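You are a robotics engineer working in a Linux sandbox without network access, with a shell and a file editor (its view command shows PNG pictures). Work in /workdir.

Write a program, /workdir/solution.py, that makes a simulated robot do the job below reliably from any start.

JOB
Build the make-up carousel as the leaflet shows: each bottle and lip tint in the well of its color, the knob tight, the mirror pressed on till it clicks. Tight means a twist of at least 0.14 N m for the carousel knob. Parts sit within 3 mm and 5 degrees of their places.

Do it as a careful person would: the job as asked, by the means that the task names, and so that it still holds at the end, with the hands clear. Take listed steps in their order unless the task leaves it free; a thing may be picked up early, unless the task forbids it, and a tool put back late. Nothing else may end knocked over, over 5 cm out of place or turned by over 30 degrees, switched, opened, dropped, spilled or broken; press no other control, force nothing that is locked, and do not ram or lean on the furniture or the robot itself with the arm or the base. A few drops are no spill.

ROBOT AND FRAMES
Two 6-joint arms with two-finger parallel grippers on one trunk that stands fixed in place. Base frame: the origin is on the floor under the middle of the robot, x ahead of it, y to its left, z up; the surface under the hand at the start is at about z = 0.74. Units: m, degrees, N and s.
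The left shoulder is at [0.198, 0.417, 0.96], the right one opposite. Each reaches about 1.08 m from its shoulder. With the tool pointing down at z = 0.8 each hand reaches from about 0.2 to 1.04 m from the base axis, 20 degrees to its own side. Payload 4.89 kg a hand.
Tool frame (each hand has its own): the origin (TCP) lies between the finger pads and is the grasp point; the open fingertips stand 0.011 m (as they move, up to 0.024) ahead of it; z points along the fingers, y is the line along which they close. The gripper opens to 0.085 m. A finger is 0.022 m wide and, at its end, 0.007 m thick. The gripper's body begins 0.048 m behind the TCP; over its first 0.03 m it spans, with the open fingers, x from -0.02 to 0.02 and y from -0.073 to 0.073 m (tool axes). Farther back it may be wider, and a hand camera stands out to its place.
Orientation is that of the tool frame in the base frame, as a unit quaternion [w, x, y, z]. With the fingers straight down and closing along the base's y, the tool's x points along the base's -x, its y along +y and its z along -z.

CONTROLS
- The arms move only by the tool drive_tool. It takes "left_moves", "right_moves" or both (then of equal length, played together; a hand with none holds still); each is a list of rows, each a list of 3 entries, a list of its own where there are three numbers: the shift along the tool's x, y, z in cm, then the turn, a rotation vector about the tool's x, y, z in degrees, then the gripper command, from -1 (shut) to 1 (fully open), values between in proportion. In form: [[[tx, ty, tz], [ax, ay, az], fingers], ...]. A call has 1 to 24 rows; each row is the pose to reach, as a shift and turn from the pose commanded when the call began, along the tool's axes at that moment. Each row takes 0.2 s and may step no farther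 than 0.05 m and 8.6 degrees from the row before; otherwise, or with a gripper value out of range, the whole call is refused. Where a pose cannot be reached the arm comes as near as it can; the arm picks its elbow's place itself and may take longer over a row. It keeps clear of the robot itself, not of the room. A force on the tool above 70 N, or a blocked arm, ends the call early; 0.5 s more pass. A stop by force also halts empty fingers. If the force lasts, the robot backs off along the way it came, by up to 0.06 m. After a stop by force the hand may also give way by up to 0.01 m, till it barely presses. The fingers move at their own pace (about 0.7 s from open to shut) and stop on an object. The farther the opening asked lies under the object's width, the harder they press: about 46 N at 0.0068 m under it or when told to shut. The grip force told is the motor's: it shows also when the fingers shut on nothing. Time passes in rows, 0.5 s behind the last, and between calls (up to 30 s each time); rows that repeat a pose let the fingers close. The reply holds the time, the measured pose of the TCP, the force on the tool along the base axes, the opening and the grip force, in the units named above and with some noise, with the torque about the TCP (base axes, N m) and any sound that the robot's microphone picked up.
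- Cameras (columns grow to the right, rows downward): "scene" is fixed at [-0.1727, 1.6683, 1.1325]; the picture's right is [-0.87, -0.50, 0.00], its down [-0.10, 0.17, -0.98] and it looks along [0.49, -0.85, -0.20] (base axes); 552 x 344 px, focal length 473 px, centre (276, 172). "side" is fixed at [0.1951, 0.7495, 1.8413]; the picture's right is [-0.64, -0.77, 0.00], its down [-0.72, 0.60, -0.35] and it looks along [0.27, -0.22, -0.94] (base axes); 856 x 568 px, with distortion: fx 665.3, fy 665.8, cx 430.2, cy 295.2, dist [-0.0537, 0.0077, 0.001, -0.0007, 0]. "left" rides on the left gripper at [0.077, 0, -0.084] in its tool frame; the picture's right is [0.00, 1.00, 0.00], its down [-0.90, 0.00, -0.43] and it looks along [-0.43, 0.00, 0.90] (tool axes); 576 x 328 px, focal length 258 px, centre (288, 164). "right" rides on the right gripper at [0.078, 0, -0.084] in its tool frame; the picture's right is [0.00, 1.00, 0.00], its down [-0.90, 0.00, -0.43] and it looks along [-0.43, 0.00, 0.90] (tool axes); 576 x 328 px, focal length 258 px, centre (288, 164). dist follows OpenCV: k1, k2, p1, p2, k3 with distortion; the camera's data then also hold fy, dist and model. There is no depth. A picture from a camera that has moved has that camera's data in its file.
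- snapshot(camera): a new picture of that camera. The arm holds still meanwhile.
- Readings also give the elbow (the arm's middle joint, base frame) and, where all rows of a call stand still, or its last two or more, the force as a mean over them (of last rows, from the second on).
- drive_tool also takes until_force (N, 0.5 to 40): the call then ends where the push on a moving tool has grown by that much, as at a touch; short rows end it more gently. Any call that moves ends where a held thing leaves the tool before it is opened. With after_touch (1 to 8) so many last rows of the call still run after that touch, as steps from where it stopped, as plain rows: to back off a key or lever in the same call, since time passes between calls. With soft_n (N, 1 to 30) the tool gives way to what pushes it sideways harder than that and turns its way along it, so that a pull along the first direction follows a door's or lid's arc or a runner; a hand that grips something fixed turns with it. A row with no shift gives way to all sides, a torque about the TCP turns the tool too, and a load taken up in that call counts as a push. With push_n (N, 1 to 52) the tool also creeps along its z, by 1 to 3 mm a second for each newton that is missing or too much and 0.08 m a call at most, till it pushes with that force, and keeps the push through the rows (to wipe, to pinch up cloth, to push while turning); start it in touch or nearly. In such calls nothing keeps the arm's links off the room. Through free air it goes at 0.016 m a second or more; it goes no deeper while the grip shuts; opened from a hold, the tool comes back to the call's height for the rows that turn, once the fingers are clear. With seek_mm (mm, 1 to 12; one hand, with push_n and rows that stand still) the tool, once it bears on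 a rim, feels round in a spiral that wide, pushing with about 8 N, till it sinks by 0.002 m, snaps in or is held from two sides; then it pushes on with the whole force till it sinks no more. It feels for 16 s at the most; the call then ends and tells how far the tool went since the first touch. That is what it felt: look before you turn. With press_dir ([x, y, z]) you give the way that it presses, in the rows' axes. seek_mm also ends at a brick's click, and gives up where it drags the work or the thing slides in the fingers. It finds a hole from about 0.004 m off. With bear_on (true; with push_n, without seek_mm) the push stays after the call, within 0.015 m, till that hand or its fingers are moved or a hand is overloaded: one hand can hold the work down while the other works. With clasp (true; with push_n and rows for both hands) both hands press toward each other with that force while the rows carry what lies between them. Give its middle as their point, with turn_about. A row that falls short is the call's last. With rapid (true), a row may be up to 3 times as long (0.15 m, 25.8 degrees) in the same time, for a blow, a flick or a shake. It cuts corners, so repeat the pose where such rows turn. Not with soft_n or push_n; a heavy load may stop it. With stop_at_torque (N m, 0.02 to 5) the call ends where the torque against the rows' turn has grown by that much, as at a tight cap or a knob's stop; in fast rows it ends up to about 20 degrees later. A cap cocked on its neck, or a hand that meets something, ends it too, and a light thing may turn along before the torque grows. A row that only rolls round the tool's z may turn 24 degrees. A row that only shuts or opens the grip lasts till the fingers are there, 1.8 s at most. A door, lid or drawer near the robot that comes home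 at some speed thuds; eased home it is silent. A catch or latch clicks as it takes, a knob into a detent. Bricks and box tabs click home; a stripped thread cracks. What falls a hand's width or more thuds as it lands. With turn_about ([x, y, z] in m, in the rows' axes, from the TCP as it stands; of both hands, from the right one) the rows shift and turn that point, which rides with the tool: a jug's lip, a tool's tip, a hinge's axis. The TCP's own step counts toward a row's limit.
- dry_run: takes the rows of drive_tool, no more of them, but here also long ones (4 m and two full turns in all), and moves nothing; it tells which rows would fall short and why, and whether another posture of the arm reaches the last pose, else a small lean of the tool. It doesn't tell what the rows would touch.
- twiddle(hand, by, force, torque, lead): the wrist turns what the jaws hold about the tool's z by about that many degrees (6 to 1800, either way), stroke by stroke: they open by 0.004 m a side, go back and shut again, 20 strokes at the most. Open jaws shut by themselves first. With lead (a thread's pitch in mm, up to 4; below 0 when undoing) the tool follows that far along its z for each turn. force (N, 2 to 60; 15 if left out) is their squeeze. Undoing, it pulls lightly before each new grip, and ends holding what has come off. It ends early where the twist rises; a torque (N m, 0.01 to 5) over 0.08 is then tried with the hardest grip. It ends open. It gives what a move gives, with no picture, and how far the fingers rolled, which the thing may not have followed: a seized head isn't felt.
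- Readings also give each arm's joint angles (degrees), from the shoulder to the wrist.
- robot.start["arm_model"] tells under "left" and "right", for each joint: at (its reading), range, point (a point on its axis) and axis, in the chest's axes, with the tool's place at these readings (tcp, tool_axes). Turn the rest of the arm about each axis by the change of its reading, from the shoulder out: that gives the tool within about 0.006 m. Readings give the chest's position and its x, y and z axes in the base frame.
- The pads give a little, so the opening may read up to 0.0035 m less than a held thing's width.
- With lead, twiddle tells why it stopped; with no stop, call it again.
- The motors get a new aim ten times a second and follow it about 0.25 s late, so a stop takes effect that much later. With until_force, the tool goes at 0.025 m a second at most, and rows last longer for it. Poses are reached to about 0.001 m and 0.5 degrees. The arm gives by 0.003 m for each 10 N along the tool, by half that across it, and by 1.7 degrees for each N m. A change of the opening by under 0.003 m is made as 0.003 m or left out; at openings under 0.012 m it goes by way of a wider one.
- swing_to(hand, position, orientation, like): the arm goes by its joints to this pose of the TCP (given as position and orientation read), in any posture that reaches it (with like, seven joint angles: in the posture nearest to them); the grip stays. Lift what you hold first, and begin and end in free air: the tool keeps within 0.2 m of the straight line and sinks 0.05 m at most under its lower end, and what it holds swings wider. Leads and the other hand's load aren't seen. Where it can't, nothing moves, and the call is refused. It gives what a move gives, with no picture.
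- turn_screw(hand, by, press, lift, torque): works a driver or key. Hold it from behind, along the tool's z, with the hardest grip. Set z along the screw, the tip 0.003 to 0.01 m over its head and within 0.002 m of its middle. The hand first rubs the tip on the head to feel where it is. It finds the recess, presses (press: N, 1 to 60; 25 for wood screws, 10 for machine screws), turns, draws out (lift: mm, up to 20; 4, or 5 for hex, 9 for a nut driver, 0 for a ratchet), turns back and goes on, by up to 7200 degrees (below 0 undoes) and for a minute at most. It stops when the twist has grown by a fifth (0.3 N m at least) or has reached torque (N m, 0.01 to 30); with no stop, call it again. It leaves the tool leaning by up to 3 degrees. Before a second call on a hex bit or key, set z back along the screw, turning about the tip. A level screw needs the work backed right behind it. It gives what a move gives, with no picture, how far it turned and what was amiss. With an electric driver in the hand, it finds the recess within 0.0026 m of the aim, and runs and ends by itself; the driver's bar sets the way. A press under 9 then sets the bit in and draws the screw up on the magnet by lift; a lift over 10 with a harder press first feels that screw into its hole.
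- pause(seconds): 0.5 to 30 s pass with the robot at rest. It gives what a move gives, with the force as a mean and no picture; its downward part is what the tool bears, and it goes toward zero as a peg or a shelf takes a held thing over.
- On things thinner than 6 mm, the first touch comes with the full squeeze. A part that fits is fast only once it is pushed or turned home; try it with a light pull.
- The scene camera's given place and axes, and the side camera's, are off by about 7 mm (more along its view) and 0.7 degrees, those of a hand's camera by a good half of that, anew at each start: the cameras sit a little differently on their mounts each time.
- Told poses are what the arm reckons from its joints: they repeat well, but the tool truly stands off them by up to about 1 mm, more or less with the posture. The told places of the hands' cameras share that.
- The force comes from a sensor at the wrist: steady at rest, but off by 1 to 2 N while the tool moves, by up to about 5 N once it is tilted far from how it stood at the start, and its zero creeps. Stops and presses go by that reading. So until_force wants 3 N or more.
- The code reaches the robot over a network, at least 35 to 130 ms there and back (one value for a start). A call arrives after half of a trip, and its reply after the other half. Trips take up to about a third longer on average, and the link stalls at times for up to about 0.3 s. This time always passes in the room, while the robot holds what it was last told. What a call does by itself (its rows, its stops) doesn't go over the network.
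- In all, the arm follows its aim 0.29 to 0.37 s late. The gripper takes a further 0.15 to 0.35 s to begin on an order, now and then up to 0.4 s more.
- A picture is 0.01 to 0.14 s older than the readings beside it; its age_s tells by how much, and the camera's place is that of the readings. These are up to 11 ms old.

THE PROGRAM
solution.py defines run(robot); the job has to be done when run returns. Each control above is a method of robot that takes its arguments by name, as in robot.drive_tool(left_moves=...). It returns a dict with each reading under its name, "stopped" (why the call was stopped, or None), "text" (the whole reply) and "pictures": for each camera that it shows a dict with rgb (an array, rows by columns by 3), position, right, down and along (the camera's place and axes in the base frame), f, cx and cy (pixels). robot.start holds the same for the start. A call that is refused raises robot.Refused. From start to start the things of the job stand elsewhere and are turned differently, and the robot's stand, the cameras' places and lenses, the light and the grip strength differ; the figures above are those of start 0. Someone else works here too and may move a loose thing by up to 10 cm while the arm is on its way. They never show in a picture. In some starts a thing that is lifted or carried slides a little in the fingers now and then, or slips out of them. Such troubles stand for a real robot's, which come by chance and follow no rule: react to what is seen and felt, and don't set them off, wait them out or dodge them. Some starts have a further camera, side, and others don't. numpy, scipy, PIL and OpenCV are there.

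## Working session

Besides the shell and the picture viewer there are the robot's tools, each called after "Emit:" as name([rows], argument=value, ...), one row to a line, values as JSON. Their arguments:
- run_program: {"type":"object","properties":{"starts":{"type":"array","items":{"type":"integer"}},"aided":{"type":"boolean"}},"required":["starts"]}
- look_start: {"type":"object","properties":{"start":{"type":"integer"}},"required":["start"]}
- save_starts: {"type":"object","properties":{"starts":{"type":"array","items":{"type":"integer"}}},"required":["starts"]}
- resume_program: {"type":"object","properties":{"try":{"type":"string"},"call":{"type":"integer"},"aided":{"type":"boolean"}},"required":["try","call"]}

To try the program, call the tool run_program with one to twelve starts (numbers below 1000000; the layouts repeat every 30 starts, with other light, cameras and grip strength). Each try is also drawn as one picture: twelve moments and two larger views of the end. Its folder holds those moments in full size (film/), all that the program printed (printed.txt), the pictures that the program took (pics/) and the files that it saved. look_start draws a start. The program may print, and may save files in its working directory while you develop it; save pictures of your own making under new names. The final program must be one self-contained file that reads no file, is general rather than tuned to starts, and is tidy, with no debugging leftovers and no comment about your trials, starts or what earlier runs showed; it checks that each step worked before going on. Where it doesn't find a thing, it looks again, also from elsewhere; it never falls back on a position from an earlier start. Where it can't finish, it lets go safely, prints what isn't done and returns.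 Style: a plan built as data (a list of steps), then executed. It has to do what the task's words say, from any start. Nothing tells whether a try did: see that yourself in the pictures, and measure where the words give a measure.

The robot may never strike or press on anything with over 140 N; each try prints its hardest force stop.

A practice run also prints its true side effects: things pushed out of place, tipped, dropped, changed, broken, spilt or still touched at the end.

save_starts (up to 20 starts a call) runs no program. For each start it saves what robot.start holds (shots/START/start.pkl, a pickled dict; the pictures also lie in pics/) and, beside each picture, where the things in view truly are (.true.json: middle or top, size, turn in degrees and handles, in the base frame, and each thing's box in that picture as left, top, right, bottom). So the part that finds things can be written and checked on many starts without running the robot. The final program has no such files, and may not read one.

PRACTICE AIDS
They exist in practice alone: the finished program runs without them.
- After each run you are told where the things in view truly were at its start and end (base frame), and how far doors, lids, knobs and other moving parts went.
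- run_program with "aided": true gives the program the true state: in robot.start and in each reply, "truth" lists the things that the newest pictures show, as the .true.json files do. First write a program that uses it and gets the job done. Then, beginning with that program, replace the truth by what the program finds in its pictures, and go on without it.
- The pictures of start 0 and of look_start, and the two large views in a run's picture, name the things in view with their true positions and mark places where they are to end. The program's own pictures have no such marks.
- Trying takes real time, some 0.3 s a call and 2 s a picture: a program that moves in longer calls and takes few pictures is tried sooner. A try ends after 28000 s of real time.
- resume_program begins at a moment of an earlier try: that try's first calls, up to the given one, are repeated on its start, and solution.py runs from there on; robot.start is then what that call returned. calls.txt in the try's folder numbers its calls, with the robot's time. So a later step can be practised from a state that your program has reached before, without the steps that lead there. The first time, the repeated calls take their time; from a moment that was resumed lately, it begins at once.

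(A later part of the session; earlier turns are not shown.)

```bash
cd /workdir; cat src/a_geometry.py src/b_parts.py src/c_gripper.py
```

```text
import functools
import itertools
import math
from dataclasses import dataclass, replace

import cv2
import numpy as np
from scipy import ndimage
from scipy.spatial import KDTree
from scipy.spatial.transform import Rotation

# ---------------------------------------------------------------------------
# Frames and solids
# ---------------------------------------------------------------------------

MM = 0.001
UP = np.array([0.0, 0.0, 1.0])
BOX_CORNERS = np.array(list(itertools.product((-1.0, 1.0), repeat=3)))
RIM_POINTS = np.array([[np.cos(a), np.sin(a), z] for a in np.arange(20) * np.pi / 10 for z in (-1, 1)])


def unit(vector):
    vector = np.asarray(vector, float)
    return vector / (np.linalg.norm(vector, axis=-1, keepdims=True) + 1e-12)


def turn(x=0.0, y=0.0, z=0.0):
    """The rotation matrix of a rotation vector in degrees."""
    return cv2.Rodrigues(np.radians([float(x), float(y), float(z)]))[0]


def turn_of(matrix):
    """The rotation vector of a rotation matrix, in degrees."""
    return Rotation.from_matrix(matrix).as_rotvec(degrees=True)


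def turn_onto(source, target):
    """The shortest rotation that takes one direction to another."""
    return Rotation.align_vectors([target], [source])[0].as_matrix()


def angle_between(a, b):
    return float(np.degrees(np.arccos(np.clip(unit(a) @ unit(b), -1.0, 1.0))))


def bearing_of(vector):
    return float(np.degrees(np.arctan2(vector[1], vector[0])))


def toward(degrees):
    return np.array([np.cos(np.radians(degrees)), np.sin(np.radians(degrees)), 0.0])


def wrap(degrees, period=360.0):
    return (degrees + period / 2) % period - period / 2


def flat_distance(a, b):
    return float(np.hypot(a[0] - b[0], a[1] - b[1]))


class Pose:
    """A rigid frame: its origin p and its axes, the columns of R."""

    def __init__(self, p=(0.0, 0.0, 0.0), R=None):
        self.p = np.array(p, float)
        self.R = np.eye(3) if R is None else np.array(R, float)

    def __matmul__(self, other):
        if isinstance(other, Pose):
            return Pose(self.p + self.R @ other.p, self.R @ other.R)
        return np.asarray(other, float) @ self.R.T + self.p

    @property
    def inverse(self):
        return Pose(-self.R.T @ self.p, self.R.T)

    @property
    def axis(self):
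        return self.R[:, 2]

    @property
    def tilt(self):
        return angle_between(self.axis, UP)

    def moved(self, shift):
        return Pose(self.p + shift, self.R)

    def raised(self, height):
        return self.moved(UP * height)

    def turned(self, rotation, about):
        return Pose(about + rotation @ (self.p - about), rotation @ self.R)

    def blend(self, other, share):
        rotation = turn(*(turn_of(self.R.T @ other.R) * share))
        return Pose(self.p + (other.p - self.p) * share, self.R @ rotation)

    def gap(self, other):
        """Distance and angle to another frame."""
        return (float(np.linalg.norm(other.p - self.p)),
                float(np.linalg.norm(turn_of(self.R.T @ other.R))))


@dataclass
class Piece:
    """A cylinder about its z or a box, with its paint and the edges that show well."""
    pose: Pose
    half: np.ndarray
    round: bool
    paint: str = ""
    edges: str = ""

    @property
    def solid(self):
        return self.half[2] > 0

    def corners(self, grow=0.0):
        """The corners of the box, or points round both rims of the cylinder."""
        return self.pose @ ((RIM_POINTS if self.round else BOX_CORNERS) * (self.half + grow))


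def cylinder(radius, low, high, paint="", edges="", at=(0.0, 0.0), axes=None):
    """A cylinder in millimetres; edges names its top rim, bottom rim and sides (t, b, s)."""
    frame = Pose(np.array([*at, 0.0][:3]) * MM, axes)
    return Piece(frame @ Pose([0, 0, (low + high) / 2 * MM]),
                 np.array([radius, radius, (high - low) / 2]) * MM, True, paint, edges)


def box(xs, ys, zs, paint="", edges="", frame=None):
    """A box from three ranges in millimetres; edges names those along x, y and z."""
    spans = np.sort(np.array([xs, ys, zs], float)) * MM
    return Piece((frame or Pose()) @ Pose(spans.mean(1)), (spans[:, 1] - spans[:, 0]) / 2,
                 False, paint, edges)


class Solids:
    """Pieces, each in its place, laid out for ray casting and distance queries."""

    def __init__(self, *placed):
        poses = [pose @ piece.pose for pose, pieces in placed for piece in pieces if piece.solid]
        self.pieces = [piece for _, pieces in placed for piece in pieces if piece.solid]
        self.p = np.array([pose.p for pose in poses]).reshape(-1, 3)
        self.R = np.array([pose.R for pose in poses]).reshape(-1, 3, 3)
        self.half = np.array([piece.half for piece in self.pieces]).reshape(-1, 3)
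        self.round = np.array([piece.round for piece in self.pieces], bool)

    def corners(self):
        return np.vstack([Pose(p, R) @ piece.pose.inverse @ piece.corners()
                          for p, R, piece in zip(self.p, self.R, self.pieces)])

    def distance(self, points):
        """Signed distance of each point to the nearest piece."""
        local = np.abs((points[None] - self.p[:, None]) @ self.R)
        radial = np.hypot(local[self.round, :, 0], local[self.round, :, 1])
        local[self.round, :, 0], local[self.round, :, 1] = radial, 0.0
        out = local - self.half[:, None]
        outside = np.sqrt((np.maximum(out, 0.0) ** 2).sum(2))
        return (outside + np.minimum(out.max(2), 0.0)).min(0, initial=np.inf)

    def cast(self, origin, rays, grow=0.0):
        """Where each ray first meets a piece, in lengths of the ray, and which piece."""
        if not self.pieces:
            return np.full(len(rays), np.inf), np.zeros(len(rays), int)
        half = np.maximum(self.half + grow, 1e-6)[:, None]
        start = (origin - self.p)[:, None] @ self.R
        way = rays[None] @ self.R + 1e-12
        ends = (-half - start) / way, (half - start) / way
        enter, leave = np.minimum(*ends), np.maximum(*ends)
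        enter, leave = enter.max(2), leave.min(2)
        o, d = start[self.round, :, :2], way[self.round, :, :2]
        a, b = (d * d).sum(2), (o * d).sum(2)
        square = b * b - a * ((o * o).sum(2) - half[self.round, :, 0] ** 2)
        root = np.sqrt(np.maximum(square, 0.0))
        enter[self.round] = np.maximum(enter[self.round],
                                       np.where(square > 0, (-b - root) / a, np.inf))
        leave[self.round] = np.minimum(leave[self.round], (root - b) / a)
        depth = np.where((enter < leave) & (enter > 0), enter, np.inf)
        return depth.min(0), depth.argmin(0)

    def lowest(self, frame=Pose()):
        """The height of the lowest point, with the pieces given in that frame."""
        drop = np.abs(frame.R[2] @ self.R) * self.half
        across = np.where(self.round, np.hypot(drop[:, 0], drop[:, 1]), drop[:, 0] + drop[:, 1])
        return float(((frame @ self.p)[:, 2] - across - drop[:, 2]).min())


def extent_of(pieces):
    """A radius about their frame's origin that holds all the pieces."""
    return max(math.hypot(*piece.pose.p) + math.hypot(*piece.half[piece.round:]) for piece in pieces)


def surface_points(pieces, spacing):
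    """Points that cover the surfaces of the pieces."""
    clouds = []
    for piece in Solids((Pose(), pieces)).pieces:
        ticks = [np.linspace(-h, h, int(np.ceil(2 * h / spacing)) + 1) for h in piece.half]
        grid = np.stack(np.meshgrid(*ticks), -1).reshape(-1, 3)
        grid = grid[(np.abs(grid) >= piece.half - 1e-9).any(1)]
        if piece.round:
            square = np.abs(grid[:, :2]).max(1, keepdims=True)
            grid[:, :2] = unit(grid[:, :2]) * square
        clouds.append(piece.pose @ grid)
    cloud = np.vstack(clouds)
    return cloud[np.unique(np.round(cloud / (0.6 * spacing)), axis=0, return_index=True)[1]]


# ---------------------------------------------------------------------------
# The parts of the kit. Each frame stands in the middle of the part's underside.
# ---------------------------------------------------------------------------

BOTTLES = ("red", "teal", "yellow", "blue")
TINTS = ("pink", "orange", "purple", "brown")
KIT = ("foot", "bearing", "large tier", *["divider"] * 4, *[f"{colour} bottle" for colour in BOTTLES], "spacer",
       "small tier", "washer", "knob", *[f"{colour} tint" for colour in TINTS], "mirror")
TABLE_LEVEL, TRAY_THICKNESS = 0.740, 0.008
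PLATE = 5.2
SLOT_RADIUS = 57.0
MIRROR_RADIUS, MIRROR_CENTRE = 24.4, 41.0
WELLS = {colour: toward(45 + 90 * i)[:2] * 65.0 for i, colour in enumerate(BOTTLES)}
WELLS |= {colour: toward(90 * i)[:2] * 38.0 for i, colour in enumerate(TINTS)}


def rim(radius, level, at=(0.0, 0.0)):
    """A round edge that takes up no room, as that of a hole or a thin lip."""
    return cylinder(radius, level, level, "", "t", at)


def slot_pieces(index):
    frame = Pose(R=turn(z=90 * index))
    return [box((35, 81), (side * 2.25, side * 5.25), (PLATE, 16.6), "cream", "x", frame)
            for side in (-1, 1)] + [
        box((start, start + 3), (-5.3, 5.3), (PLATE, 15), "cream", "", frame)
        for start in (25.5, 85.6)]


def well_pieces(colours, radius, top):
    return [cylinder(radius, PLATE, top, colour, "tbs", WELLS[colour]) for colour in colours]


@dataclass
class Shape:
    """A kind of part.

    symmetry: the turn about its axis after which it looks the same, 0 for a round part.
    flips: either end may be up. tilts: the tilts at which it can rest.
    """
    pieces: list
    height: float
    symmetry: float = 0.0
    flips: bool = False
    tilts: tuple = (0,)

    def __post_init__(self):
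        self.cloud = surface_points(self.pieces, 4 * MM)
        self.middle = UP * self.height / 2
        self.radius = float(np.hypot(self.cloud[:, 0], self.cloud[:, 1]).max())
        self.shiny = {piece.paint for piece in self.pieces} <= {"gold", "steel", ""}
        self.extent = float(np.linalg.norm(self.cloud - self.middle, axis=1).max())

    def stances(self):
        """Its poses at rest, with its middle over the origin."""
        poses = [Pose(-turn(x=tilt) @ self.middle, turn(x=tilt)) for tilt in self.tilts]
        poses = [pose.raised(-Solids((pose, self.pieces)).lowest()) for pose in poses]
        return [Pose() if pose.tilt < 1 else pose for pose in poses]


SHAPES = {
    "foot": Shape([cylinder(60, 0, 4), cylinder(70, 4, 17, "marble", "tb"), cylinder(67.1, 17, 20.3, "marble", "t"),
                   cylinder(4.7, 20.3, 146.5, "", "s"), cylinder(3.9, 146.5, 160.3, "", "ts")], 0.1615),
    "bearing": Shape([cylinder(23.8, 0.3, 8.5, "steel", "tb"), rim(5.1, 8.5)], 0.0088, 0, True, (0, 15)),
    "large tier": Shape([cylinder(92, 0, PLATE, "cream"), rim(92.2, 7.7), cylinder(13, PLATE, 33.5, "cream", "ts"),
                         rim(5.1, 33.5), *well_pieces(BOTTLES, 17.05, 16.0),
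                         *[piece for i in range(4) for piece in slot_pieces(i)]], 0.034, 360),
    "divider": Shape([box((-28, 28), (-2, 2), (2, 40.5), "rose", "z"), box((-26, 26), (-2, 2), (0, 3), "rose"),
                      box((-18.5, 18.5), (-2, 2), (0, 50), "rose", "x"),
                      *[cylinder(radius, -2, 2, "rose", "s", (side * (28 - radius), 0, level), turn(x=90))
                        for side in (-1, 1) for radius, level in ((2, 2), (9.5, 40.5))]], 0.050, 180, True, (0, 90)),
    "spacer": Shape([cylinder(12.7, 0, 45.9, "gold", "tbs"), rim(6.7, 45.9)], 0.046, 0, True, (0, 90)),
    "small tier": Shape([cylinder(54, 0, PLATE, "cream"), rim(54.3, 7.7), cylinder(12.9, PLATE, 37.6, "cream", "ts"),
                         rim(5.2, 37.6), *well_pieces(TINTS, 12.0, 16.4)], 0.038, 360),
    "washer": Shape([cylinder(12.8, 0, 1.5, "iron", "t"), rim(4.4, 1.5)], 0.0015, 0, True),
    "knob": Shape([cylinder(13.5, 0, 1.5, "gold"), cylinder(15, 1.5, 15.7, "gold", "tbs"),
                   cylinder(12, 15.7, 19.2, "gold"), cylinder(5, 19.2, 29, "gold", "ts"), rim(4.2, 0)], 0.0295, tilts=(0, 22, 90, 127)),
    "mirror": Shape([cylinder(9.4, 0, 13.3, "gold", "tbs"), cylinder(5, 13.3, 18, "gold"),
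                     cylinder(MIRROR_RADIUS, -2.7, 2.7, "gold", "tb", (0, 0, MIRROR_CENTRE), turn(x=90))],
                    0.0655, 180, tilts=(97,)),
    "cup": Shape([cylinder(12.3, 0, 6, "shade", "tb"), rim(9.6, 6)], 0.006),
    "peg": Shape([cylinder(4.2, 0, 10, "shade", "tbs")], 0.010),
    "pedestal": Shape([cylinder(8, 0, 8.8), cylinder(4.2, 8.8, 14.8, "", "t")], 0.015),
    "rack": Shape([box((-35, 35), (side * 2.4, side * 6.4), (0, 10)) for side in (-1, 1)], 0.010, 180),
}
SHAPES |= {f"{colour} bottle": Shape([cylinder(12, 0, 1.8, colour), cylinder(13.7, 1.8, 28, colour, "bs"),
                                      cylinder(11.5, 28, 33.6, colour), cylinder(7.85, 33.6, 61, "black", "tbs")],
                                     0.062, tilts=(0, 90))
           for colour in BOTTLES}
SHAPES |= {f"{colour} tint": Shape([cylinder(8.6, 0.5, 22, "gold", "bs"), cylinder(9, 22, 65.3, colour, "tbs")],
                                   0.066, tilts=(0, 90))
           for colour in TINTS}

# Parts that come on a stand, with the height at which they rest on it.
STANDS = {"divider": ("rack", 0.0), "washer": ("pedestal", 8.8 * MM)}
SHAPES |= {f"{kind} on {stand}": Shape(
    [replace(piece, pose=piece.pose.raised(height)) for piece in SHAPES[kind].pieces] + SHAPES[stand].pieces,
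    SHAPES[kind].height + height, SHAPES[kind].symmetry) for kind, (stand, height) in STANDS.items()}


@dataclass(eq=False)
class Thing:
    """A part as the program believes it to stand."""
    kind: str
    pose: Pose
    score: float = 0.0
    host: "Thing" = None

    @property
    def shape(self):
        return SHAPES[self.kind]

    @property
    def placed(self):
        return self.pose, self.shape.pieces

    @property
    def middle(self):
        return self.pose @ self.shape.middle


# ---------------------------------------------------------------------------
# The gripper's shape and the arm's kinematics
# ---------------------------------------------------------------------------

FULL_OPENING = 0.085
CAMERA_ON_TOOL = Pose([0.077, 0.0, -0.084],
                      np.array([[0, 1, 0], unit([-0.903, 0, -0.43]), unit([-0.43, 0, 0.903])]).T)


def tool_axes(heading, lean=0.0):
    """Fingers down, the camera looking toward heading; lean tips the fingers that way too."""
    return turn(z=heading) @ np.diag([-1.0, 1.0, -1.0]) @ turn(y=-lean)


def heading_of(axes):
    return bearing_of(axes[:, 1]) - 90.0


def tip_reach(opening):
    """How far the fingertips stand ahead of the TCP."""
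    return float(np.sqrt(0.057 ** 2 - (opening / 2 - 0.0055) ** 2)) - 0.033


def link(start, end, width, thickness):
    """A bar between two points (y, z) of the plane in which the fingers move."""
    along = np.subtract(end, start)
    frame = Pose(np.array([0, *start]) * MM, turn(x=-np.degrees(np.arctan2(*along))))
    return box((-width / 2, width / 2), (-thickness / 2, thickness / 2),
               (-3, np.linalg.norm(along) + 3), frame=frame)


def finger_pads(opening):
    face, tip = opening / 2 / MM, tip_reach(opening) / MM
    return [box((-11, 11), (side * face, side * (face + 7)), (tip - 37.5, tip))
            for side in (-1, 1)]


def gripper_pieces(opening):
    face, tip = opening / 2 / MM, tip_reach(opening) / MM
    elbow = 56 + 0.25 * face, -63 - 0.55 * face
    pieces = finger_pads(opening) + [
        box((-19, 19), (-30, 30), (-100, -48)),
        box((-14, 14), (-62, 62), (-100, -62)),
        cylinder(39, -290, -99),
        box((-54, -30), (-17, 17), (-122, -83)),
        box((-14, 14), (-14, 14), (-29, -2), frame=CAMERA_ON_TOOL),
        box((35, 75), (-7, 7), (-125, -101))]
    for side in (-1, 1):
        pieces += [
            box((-10, 10), (side * (face + 7), side * (face + 14)), (tip - 45, tip - 7)),
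            box((-15, 15), (side * (face + 2), side * (face + 31)), (tip - 55, tip - 40)),
            link((side * elbow[0], elbow[1]), (side * (face + 25), tip - 47), 30, 14),
            link((side * 13.5, -78), (side * (face + 8), tip - 45), 38, 12)]
    return pieces


class Kinematics:
    """Closed-form inverse kinematics of one arm, with its elbow up and its wrist outward."""
    UPPER_ARM, FOREARM, OFFSET, WRIST, TOOL = 0.425, 0.392, 0.134, 0.1, 0.242
    NEAREST = 0.29
    ELBOW_RANGE, WRIST_RANGE, ROLL_RANGE = (14.0, 156.0), (25.0, 155.0), 168.0

    def __init__(self, start, side):
        model = start["arm_model"][side]
        self.base = np.add(model["point"][0], start["chest position"])
        self.sense = model["axis"][0][2]

    def wrist_centre(self, pose):
        return pose.p - self.TOOL * pose.axis

    def solve(self, pose):
        """Six joint angles and the places of shoulder, elbow and wrist joints, or None."""
        wrist = self.wrist_centre(pose) - self.base
        radius = np.hypot(wrist[0], wrist[1])
        if radius < self.NEAREST:
            return None
        swing = bearing_of(wrist) - self.sense * np.degrees(np.arcsin(self.OFFSET / radius))
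        out, left = toward(swing), toward(swing + 90)
        hinge = unit(np.cross(pose.axis, left))
        reach = wrist - self.WRIST * hinge
        x, z = reach @ out, reach[2]
        cosine = ((x * x + z * z - self.UPPER_ARM ** 2 - self.FOREARM ** 2)
                  / (2 * self.UPPER_ARM * self.FOREARM))
        if abs(cosine) > 1:
            return None
        elbow = np.arccos(cosine)
        lift = np.arctan2(x, z) - np.arctan2(self.FOREARM * np.sin(elbow),
                                             self.UPPER_ARM + self.FOREARM * cosine)
        joints = np.degrees([
            self.sense * np.radians(swing), lift, elbow,
            lift + elbow - np.arctan2(-hinge[2], hinge @ out),
            np.arccos(self.sense * pose.axis @ left),
            self.sense * np.arctan2(pose.R[:, 1] @ hinge, -pose.R[:, 0] @ hinge)])
        if not (self.ELBOW_RANGE[0] < joints[2] < self.ELBOW_RANGE[1]
                and self.WRIST_RANGE[0] < joints[4] < self.WRIST_RANGE[1]
                and abs(joints[5]) < self.ROLL_RANGE and joints[3] < 260):
            return None
        bend = self.UPPER_ARM * (np.sin(lift) * out + np.cos(lift) * UP)
        beside = self.sense * self.OFFSET * left
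        return joints, self.base + np.array([beside, bend + beside, bend, reach - beside,
                                             reach, wrist])

    def strain(self, pose):
        """How near the pose lies to the arm's limits: 0 at ease, 1 at a limit."""
        joints, points = self.solve(pose)
        spare = [(joints[2] - self.ELBOW_RANGE[0]) / 25, (self.ELBOW_RANGE[1] - joints[2]) / 8,
                 (joints[4] - self.WRIST_RANGE[0]) / 20, (self.WRIST_RANGE[1] - joints[4]) / 20,
                 (self.ROLL_RANGE - abs(joints[5])) / 25,
                 (flat_distance(points[-1], self.base) - self.NEAREST) / 0.04]
        return max(0.0, 1 - min(spare))
```

```bash
cd /workdir; cat src/d_fit.py src/f_scene.py
```

```text
# ---------------------------------------------------------------------------
# Pictures, and fitting a part's edges to them
# ---------------------------------------------------------------------------

EDGE_CHANNELS = np.array([[0.30, 0.45, 0.15], [0.70, -0.70, 0.0], [-0.30, -0.30, 0.60]], np.float32)
FAINT_EDGE = 2.0
DIRECTIONS = 12


TRAY_HUE = np.array([0.08, 0.23])

# Each paint against the tray, in logarithms: the corners of its patch of hues (red and blue
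# over green), the spread about that patch, and its range of brightness.
PAINTS = {
    "tray": ([(0.0, -0.04), (0.0, 0.02)], 0.04, (-0.9, 0.4)),
    "wood": ([(0.02, -0.37), (0.11, -0.56)], 0.035, (-0.4, 0.7)),
    "shade": ([(0.0, -0.12), (0.0, 0.04)], 0.05, (-1.6, -0.4)),
    "marble": ([(-0.06, -0.20), (-0.05, -0.27)], 0.04, (0.15, 1.2)),
    "cream": ([(-0.03, -0.29), (0.01, -0.37)], 0.04, (-0.2, 0.9)),
    "steel": ([(-0.08, -0.20), (-0.04, -0.34)], 0.04, (-0.6, 1.2)),
    "iron": ([(-0.04, -0.10), (-0.05, -0.33)], 0.04, (-1.1, -0.3)),
    "black": ([(-0.03, -0.08), (-0.04, -0.30)], 0.07, (-2.5, -0.55)),
    "rose": ([(0.19, -0.21), (0.27, -0.25)], 0.05, (-0.7, 0.7)),
    "gold": ([(0.17, -0.3), (0.26, -0.6), (0.32, -1.2), (0.2, -1.1), (0.0, -0.7), (-0.04, -0.48), (0.14, -0.5)],
             0.035, (-1.1, 1.0)),
    "red": ([(0.85, -0.2), (1.9, -0.2), (1.9, 0.05), (0.95, 0.0)], 0.09, (-1.6, -0.1)),
    "teal": ([(-0.50, -0.18), (-2.00, -0.24)], 0.12, (-1.4, 0.4)),
    "yellow": ([(0.14, -1.00), (0.13, -2.30)], 0.09, (-0.8, 0.5)),
    "blue": ([(-0.17, 0.30), (-0.55, 0.80)], 0.11, (-1.5, 0.3)),
    "pink": ([(0.45, 0.00), (0.78, 0.10)], 0.08, (-0.6, 0.7)),
    "orange": ([(0.55, -0.75), (0.70, -1.40)], 0.11, (-0.8, 0.5)),
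    "purple": ([(0.38, 0.35), (0.70, 0.85)], 0.11, (-1.4, 0.4)),
    "brown": ([(0.33, -0.27), (0.47, -0.38), (0.52, -0.6), (0.36, -0.55)], 0.04, (-1.7, -0.2)),
}


@functools.cache
def hue_chart(name):
    """How much each hue, in hundredths from -2.5 on, looks like the paint."""
    corners, spread, _ = PAINTS[name]
    outside = np.ones((500, 500), np.uint8)
    cv2.fillPoly(outside, [np.round((np.array(corners) + 2.5) * 100).astype(np.int32)], 0)
    return np.exp(-0.5 * (cv2.distanceTransform(outside, cv2.DIST_L2, 5) / (100 * spread)) ** 2)


class Camera:
    """A hand's camera: its lens, and as they are learnt, its place on the tool and the tray's colour in it."""

    def __init__(self, picture, tool):
        axes = np.array([picture["right"], picture["down"], picture["along"]]).T
        self.given = tool.inverse @ Pose(picture["position"], Rotation.from_matrix(axes).as_matrix())
        self.error = Pose()
        self.focal = picture["f"]
        self.centre = np.array([picture["cx"], picture["cy"]]) - 0.5
        self.size = np.array(np.shape(picture["rgb"])[1::-1])
        self.tray_colour = np.append(TRAY_HUE, 4.7)
        self.calibrated = False


class Sight:
    """What a hand's camera has before it, with the tool in some pose."""

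    def __init__(self, device, tool, opening, load=None, grip=None):
        self.device, self.tool, self.load = device, tool, load
        self.focal, self.centre, self.size = device.focal, device.centre, device.size
        self.hand = [(tool, gripper_pieces(opening))] + ([(tool @ grip, load.shape.pieces)] if load else [])

    @property
    def camera(self):
        return self.tool @ self.device.given @ self.device.error

    def project(self, points):
        local = self.camera.inverse @ points
        return self.centre + self.focal * local[..., :2] / np.maximum(local[..., 2:], 1e-4)

    def rays(self, pixels):
        plane = (np.asarray(pixels, float) - self.centre) / self.focal
        return np.concatenate([plane, np.ones_like(plane[..., :1])], -1) @ self.camera.R.T

    def contains(self, pixels, border=4):
        return ((pixels > border) & (pixels < self.size - 1 - border)).all(-1)


class View(Sight):
    """A sight with its picture."""

    def __init__(self, rgb, *sight):
        super().__init__(*sight)
        rgb = cv2.GaussianBlur(np.asarray(rgb, np.float32), (0, 0), 0.7)
        self.channels = rgb @ EDGE_CHANNELS.T
        logs = np.log(rgb + 6)
        colour = np.dstack([logs[..., [0, 2]] - logs[..., 1:2], np.log(rgb.mean(2) + 6)])
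        on_tray = (np.linalg.norm(colour[..., :2] - TRAY_HUE, axis=2) < 0.1) & (colour[..., 2] > 3.9)
        if on_tray.mean() > 0.05:
            self.device.tray_colour = np.median(colour[on_tray], 0)
        self.colour = colour - self.device.tray_colour.astype(np.float32)
        self.paints = {}

    def paint(self, name):
        """How much each pixel looks like the paint, from 0 to 1."""
        if name not in self.paints:
            hue = cv2.remap(hue_chart(name), (self.colour[..., :2] + 2.5) * 100, None, cv2.INTER_LINEAR)
            beyond = self.colour[..., 2] - np.clip(self.colour[..., 2], *PAINTS[name][2])
            self.paints[name] = hue * np.exp(-0.5 * (beyond / 0.15) ** 2)
            if name == "gold":
                self.paints[name] *= 1 - self.paint("wood")
        return self.paints[name]

    def edge_maps(self):
        """Thinned and blurred edges, one map for each direction, stacked below one another."""
        gx, gy = (cv2.Sobel(self.channels, -1, *order, ksize=3, scale=0.125) for order in ((1, 0), (0, 1)))
        xx, xy, yy = (gx * gx).sum(2), (gx * gy).sum(2), (gy * gy).sum(2)
        angle = 0.5 * np.arctan2(2 * xy, xx - yy)
        strength = np.sqrt(np.hypot(2 * xy, xx - yy))
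        here = np.stack(np.meshgrid(*(np.arange(n, dtype=np.float32) for n in self.size)), -1)
        across = np.dstack([np.cos(angle), np.sin(angle)])
        beside = [cv2.remap(strength, here + side * across, None, cv2.INTER_LINEAR) for side in (-1, 1)]
        crest = (strength >= np.maximum(*beside)) * np.clip((strength - 0.4 * FAINT_EDGE) / (1.6 * FAINT_EDGE), 0, 1)
        off = [np.abs(wrap(np.degrees(angle) - 180 * k / DIRECTIONS, 180)) for k in range(DIRECTIONS)]
        maps = np.vstack([crest * np.clip((30 - each) / 15, 0, 1) for each in off]).astype(np.float32)
        return np.minimum(cv2.GaussianBlur(maps, (0, 0), 0.9) * 2.6, 1.0)

    def edge_support(self, pixels, normals):
        """How well an edge of the right direction passes through each pixel, from 0 to 1."""
        direction = np.round(np.arctan2(normals[..., 1], normals[..., 0]) * DIRECTIONS / np.pi) % DIRECTIONS
        return sample(self.edge_maps, pixels + direction[..., None] * [0, self.size[1]])

    def pixels_around(self, thing, count):
        """A grid of about count by count pixels over the thing."""
        corners = self.project(thing.pose @ thing.shape.cloud[::5])
        low, high = np.maximum(corners.min(0) - 3, 1), np.minimum(corners.max(0) + 3, self.size - 2)
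        step = max(1.0, np.sqrt(np.maximum(high - low, 0).prod()) / count)
        return np.stack(np.meshgrid(*(np.arange(a, b, step) for a, b in zip(low, high))), -1).reshape(-1, 2)

    def uncovered(self, things=()):
        """A mask of the pixels that neither the hand, its load nor these things cover."""
        mask = np.ones(self.size[::-1], np.float32)
        for pose, pieces in self.hand + [thing.placed for thing in things]:
            for piece in Solids((pose, pieces)).pieces:
                local = (self.camera.inverse @ pose) @ piece.corners(MM)
                if local[:, 2].min() > 0.005:
                    corners = self.centre + self.focal * local[:, :2] / local[:, 2:]
                    cv2.fillConvexPoly(mask, cv2.convexHull(corners.round().astype(np.int32)), 0.0)
        return mask


def sample(image, pixels):
    """The image's values at fractional pixel positions."""
    flat = np.asarray(pixels, np.float32).reshape(-1, 2)
    grid = np.pad(flat, ((0, -len(flat) % 256 if len(flat) else 256), (0, 0))).reshape(-1, 256, 2)
    values = cv2.remap(image, grid, None, cv2.INTER_LINEAR, borderMode=cv2.BORDER_REPLICATE)
    channels = image.shape[2:]
    return values.reshape(-1, *channels)[:len(flat)].reshape(*np.shape(pixels)[:-1], *channels)


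def piece_edges(piece, eye, spacing):
    """Points and directions along a piece's marked edges, in its own frame, seen from eye."""
    def line(start, end):
        count = max(2, int(np.linalg.norm(end - start) / spacing))
        shares = (np.arange(count)[:, None] + 0.5) / count
        return start + (end - start) * shares, np.tile(unit(end - start), (count, 1))

    if not piece.round:
        for index in [i for i, name in enumerate("xyz") if name in piece.edges]:
            for signs in itertools.product((-1, 1), repeat=2):
                yield line(*(piece.half * np.insert(signs, index, end) for end in (-1, 1)))
        return
    radius, height = piece.half[0], piece.half[2]
    angles = np.linspace(0, 2 * np.pi, max(12, int(2 * np.pi * radius / spacing)), endpoint=False)
    ring = np.stack([np.cos(angles), np.sin(angles), 0 * angles], 1)
    for name, level in (("t", height), ("b", -height)):
        if name in piece.edges:
            yield ring * radius + UP * level, ring[:, [1, 0, 2]] * [-1, 1, 0]
    away = np.hypot(eye[0], eye[1])
    if "s" in piece.edges and away > 1.2 * radius:
        for side in (-1, 1):
            rim = toward(bearing_of(eye) + side * np.degrees(np.arccos(radius / away))) * radius
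            yield line(rim - UP * height, rim + UP * height)


@dataclass
class Outline:
    """The edge points of a part that a view should show."""
    points: np.ndarray
    pixels: np.ndarray
    normals: np.ndarray
    share: float


def in_the_way(view, thing, others):
    """The gripper and those of the other placed parts that may hide some of the thing."""
    eye, middle = view.camera.p, thing.middle
    line = middle - eye
    near = view.hand[:1 if view.load and view.load.kind == thing.kind else 2]
    for pose, pieces in others:
        along = np.clip((pose.p - eye) @ line / (line @ line), 0.0, 1.0)
        if np.linalg.norm(eye + along * line - pose.p) < thing.shape.extent + extent_of(pieces):
            near.append((pose, pieces))
    return Solids(*near)


def outline(view, thing, others=(), step=3.0):
    eye, pose = view.camera.p, thing.pose
    distance = np.linalg.norm(thing.middle - eye)
    if not view.contains(view.project(thing.middle), -view.focal * thing.shape.extent / distance):
        return Outline(np.zeros((0, 3)), np.zeros((0, 2)), np.zeros((0, 2)), 0.0)
    points, directions = [np.zeros((0, 3))], [np.zeros((0, 3))]
    for piece in thing.shape.pieces:
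        frame = pose @ piece.pose
        for where, along in piece_edges(piece, frame.inverse @ eye, step * distance / view.focal):
            points.append(frame @ where)
            directions.append(along @ frame.R.T)
    points, directions = np.vstack(points), np.vstack(directions)
    facing = Solids(thing.placed).cast(eye, points - eye, -0.12 * MM)[0] > 0.999
    points, directions = points[facing], directions[facing]
    pixels = view.project(points)
    along = view.project(points + directions * MM) - pixels
    free = in_the_way(view, thing, others).cast(eye, points - eye, 0.6 * MM)[0] > 0.985
    keep = view.contains(pixels) & free
    return Outline(points[keep], pixels[keep], unit(along[keep])[:, ::-1] * [1, -1],
                   keep.sum() / max(1, len(keep)))


def edge_strength(view, pixels, normals):
    """How sharply the picture changes across the normals, less what it changes along them."""
    def change(way):
        step = sample(view.channels, pixels + way) - sample(view.channels, pixels - way)
        return np.linalg.norm(step, axis=-1) / 1.4

    return np.maximum(change(0.7 * normals) - 0.5 * change(0.7 * normals[..., ::-1] * [1, -1]), 0)


def nearest_edges(view, pixels, normals, reach):
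    """For each outline point the offset to the picture's edge, and a weight for it."""
    offsets = np.arange(-reach - 0.5, reach + 0.75, 0.5)
    normals = normals[:, None]
    strength = edge_strength(view, pixels[:, None] + offsets[:, None] * normals, normals)
    before, here, after = strength[:, :-2], strength[:, 1:-1], strength[:, 2:]
    merit = np.where((here >= before) & (here > after) & (here > FAINT_EDGE),
                     np.sqrt(here) * np.exp(-(offsets[1:-1] / reach) ** 2), 0.0)
    best = np.arange(len(merit)), merit.argmax(1)
    bend = np.minimum(before[best] - 2 * here[best] + after[best], -1e-6)
    offset = offsets[1:-1][best[1]] + 0.25 * np.clip((before[best] - after[best]) / bend, -2, 2)
    return offset, np.where(merit[best] > 0, np.minimum(here[best] / 8.0, 1.0), 0.0)


def best_shift(view, edges, reach):
    """The shift in pixels that lays the whole outline best on the picture's edges."""
    ticks = np.arange(-reach, reach + 0.5)
    shifts = np.stack(np.meshgrid(ticks, ticks), -1).reshape(-1, 2)
    merit = view.edge_support(edges.pixels + shifts[:, None], edges.normals).mean(1)
    return shifts[(merit * (1 - 0.1 * (shifts ** 2).sum(1) / reach ** 2)).argmax()]


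def edge_equations(view, pose, edges, reach, shift):
    """Offsets to the picture's edges, their weights, and how they change with part and camera."""
    offset, weight = nearest_edges(view, edges.pixels + shift, edges.normals, reach)
    weight = weight / (1 + (offset / (0.35 * reach)) ** 2) ** 2
    camera = view.camera
    local = camera.inverse @ edges.points
    depth = local[:, 2:]
    slope = view.focal / depth * np.hstack(
        [edges.normals, -(edges.normals * local[:, :2]).sum(1, keepdims=True) / depth])
    world, degree = slope @ camera.R.T, np.pi / 180
    by_part = np.hstack([world, np.cross(edges.points - pose.p, world) * degree])
    by_camera = -np.hstack([slope, np.cross(local, slope) * degree])
    return offset + edges.normals @ shift, weight, by_part, by_camera


class Tie:
    """How far a part may lie off a pose: in mm along and in degrees about a frame's axes."""

    def __init__(self, pose, shifts, turns, frame=None):
        frame = frame or Pose(pose.p)
        lever = np.cross(np.eye(3), frame.p - pose.p).T * np.pi / 180
        change = np.block([[frame.R.T, frame.R.T @ lever], [np.zeros((3, 3)), frame.R.T]])
        change /= np.append(np.multiply(shifts, MM), turns)[:, None]
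        self.pose, self.stiffness = Pose(pose.p, pose.R), change.T @ change

    def pull(self, pose):
        return self.stiffness @ np.append(self.pose.p - pose.p, turn_of(self.pose.R @ pose.R.T))


def fit(things, ties, views, others=(), search=0, reaches=(3, 2, 1.5, 1.5), mount_tie=None):
    """Moves the things, and with a tie for it the camera's mount, till their edges fit the views.

    With search, two rounds first look that many pixels around for each outline as a whole.
    """
    device, size = views[0].device, 6 * len(things) + 6
    for wide, reach in [(search, 2.5), (search // 2, 2.5)][:2 * bool(search)] + [(0, r) for r in reaches]:
        normal, right = np.zeros((size, size)), np.zeros(size)
        for index, (thing, tie) in enumerate(zip(things, ties)):
            own = np.arange(6) + 6 * index
            both = np.append(own, np.arange(size - 6, size))
            normal[np.ix_(own, own)] += tie.stiffness
            right[own] += tie.pull(thing.pose)
            around = [other.placed for other in [*things, *others] if other is not thing]
            for view in views:
                edges = outline(view, thing, around)
                if len(edges.points) < 10 or (wide and edges.share < 0.5):
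                    continue
                shift = best_shift(view, edges, wide) if wide else np.zeros(2)
                offset, weight, *slopes = edge_equations(view, thing.pose, edges, reach, shift)
                slopes = np.hstack(slopes)
                normal[np.ix_(both, both)] += slopes.T @ (slopes * weight[:, None])
                right[both] += slopes.T @ (weight * offset)
        if mount_tie:
            normal[-6:, -6:] += mount_tie.stiffness
            right[-6:] += mount_tie.pull(device.error)
            steps = np.linalg.solve(normal, right).reshape(-1, 6)
            device.error = device.error @ Pose(steps[-1, :3], turn(*steps[-1, 3:]))
        else:
            steps = np.linalg.solve(normal[:-6, :-6], right[:-6]).reshape(-1, 6)
        for thing, step in zip(things, steps):
            thing.pose = Pose(thing.pose.p + step[:3], turn(*step[3:]) @ thing.pose.R)


# ---------------------------------------------------------------------------
# What the program knows of the table
# ---------------------------------------------------------------------------

LEAFLET_LENGTH, LEAFLET_LEAN = 0.32, 24.0


class Scene:
    def __init__(self):
        self.level = TABLE_LEVEL + TRAY_THICKNESS
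        self.tray, self.tray_half = Pose(), np.zeros(2)
        self.tray_rim = self.leaflet = np.zeros((0, 3))
        self.things = []

    def set_tray(self, pose, half):
        self.tray, self.tray_half = pose, half
        corners = BOX_CORNERS[[0, 2, 6, 4, 0]] * [*half, 0]
        self.tray_rim = pose @ np.vstack([np.linspace(a, b, 160) for a, b in itertools.pairwise(corners)])

    def set_leaflet(self, left, right):
        """Covers the leaflet with points, given the ends of its lower edge."""
        back = np.cross(UP, unit(right - left))
        slope = np.cos(np.radians(LEAFLET_LEAN)) * UP + np.sin(np.radians(LEAFLET_LEAN)) * back
        edge = np.linspace(left, right, 45) - 0.006 * back
        self.leaflet = np.vstack([edge + slope * rise for rise in np.arange(0, LEAFLET_LENGTH, 0.01)])

    def past_tray_edge(self, points):
        """How far outside the tray's outline the points lie; below zero on the tray."""
        return (np.abs((self.tray.inverse @ points)[..., :2]) - self.tray_half).max(-1)

    def ground(self, points):
        return self.level - TRAY_THICKNESS * (self.past_tray_edge(points) > 0)

    def height_over_ground(self, points):
        return float((points[:, 2] - self.ground(points)).min())

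    def is_above_ground(self, solids, pose):
        corners = pose @ solids.corners
        return (self.height_over_ground(corners) > 0.4 * MM
                and (corners[:, 2].min() > self.level or clearance(solids, pose, self.tray_rim, MM) > 0.4 * MM))

    def besides(self, *things):
        return [thing for thing in self.things if thing not in things]

    def loose(self, kind=None):
        return [thing for thing in self.things
                if thing.host is None and thing.kind in KIT and kind in (None, thing.kind)]

    def one(self, kind):
        return next(thing for thing in self.things if thing.kind == kind)

    def missing(self):
        kinds = list(KIT)
        for thing in self.things:
            if thing.kind in kinds:
                kinds.remove(thing.kind)
        return kinds

    def riders(self, host):
        """All that has been put on the host, and on that in turn."""
        return [rider for thing in self.things if thing.host is host for rider in [thing, *self.riders(thing)]]

    def relocate(self, thing, pose):
        """Moves a part of the carousel with its riders; the rest of the carousel stays in line with it."""
        foot, shift = self.one("foot"), (pose.p - thing.pose.p) * [1, 1, 0]
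        for each in [foot, *self.riders(foot)]:
            each.pose = each.pose.moved(shift)
        change = pose @ thing.pose.inverse
        for each in [thing, *self.riders(thing)]:
            each.pose = change @ each.pose

    def obstacles(self, without=(), near=None):
        points = np.vstack([self.leaflet] + [thing.pose @ thing.shape.cloud for thing in self.besides(*without)])
        return points if near is None else points[np.linalg.norm(points - near, axis=1) < 0.36]

    def free_spots(self, thing, centre, count):
        """Places on the tray with the most room for the thing, at an easy reach from an arm's base."""
        spots = level_grid(self.tray, self.tray_half - thing.shape.radius - 0.015, 0.01).reshape(-1, 3)
        room = KDTree(self.obstacles([thing])[:, :2]).query(spots[:, :2])[0]
        room = np.minimum(room, np.linalg.norm(spots - self.one("foot").pose.p, axis=1) - SHAPES["large tier"].radius)
        merit = np.minimum(room, 0.09) - 0.15 * np.abs(np.linalg.norm((spots - centre)[:, :2], axis=1) - 0.58)
        merit[room < thing.shape.extent + 0.005] = -np.inf
        for _ in range(count):
            if merit.max() > -np.inf:
                spot = spots[merit.argmax()]
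                merit[np.linalg.norm(spots - spot, axis=1) < 0.06] = -np.inf
                yield spot


def level_grid(frame, half, pitch):
    xs, ys = (np.arange(-h, h + pitch / 2, pitch) for h in half)
    return frame @ np.stack(np.meshgrid(xs, ys, 0.0), -1)[:, :, 0]


def clearance(solids, frame, obstacles, within=0.02):
    """The least distance from solids, given in a frame, to obstacle points."""
    local = frame.inverse @ obstacles
    extent = (np.abs(solids.R) @ solids.half[..., None])[..., 0] + within
    low, high = solids.p - extent, solids.p + extent
    local = local[((local > low.min(0)) & (local < high.max(0))).all(1)]
    near = ((local > low[:, None]) & (local < high[:, None])).all(2).any(0)
    return float(solids.distance(local[near]).min(initial=within))
```

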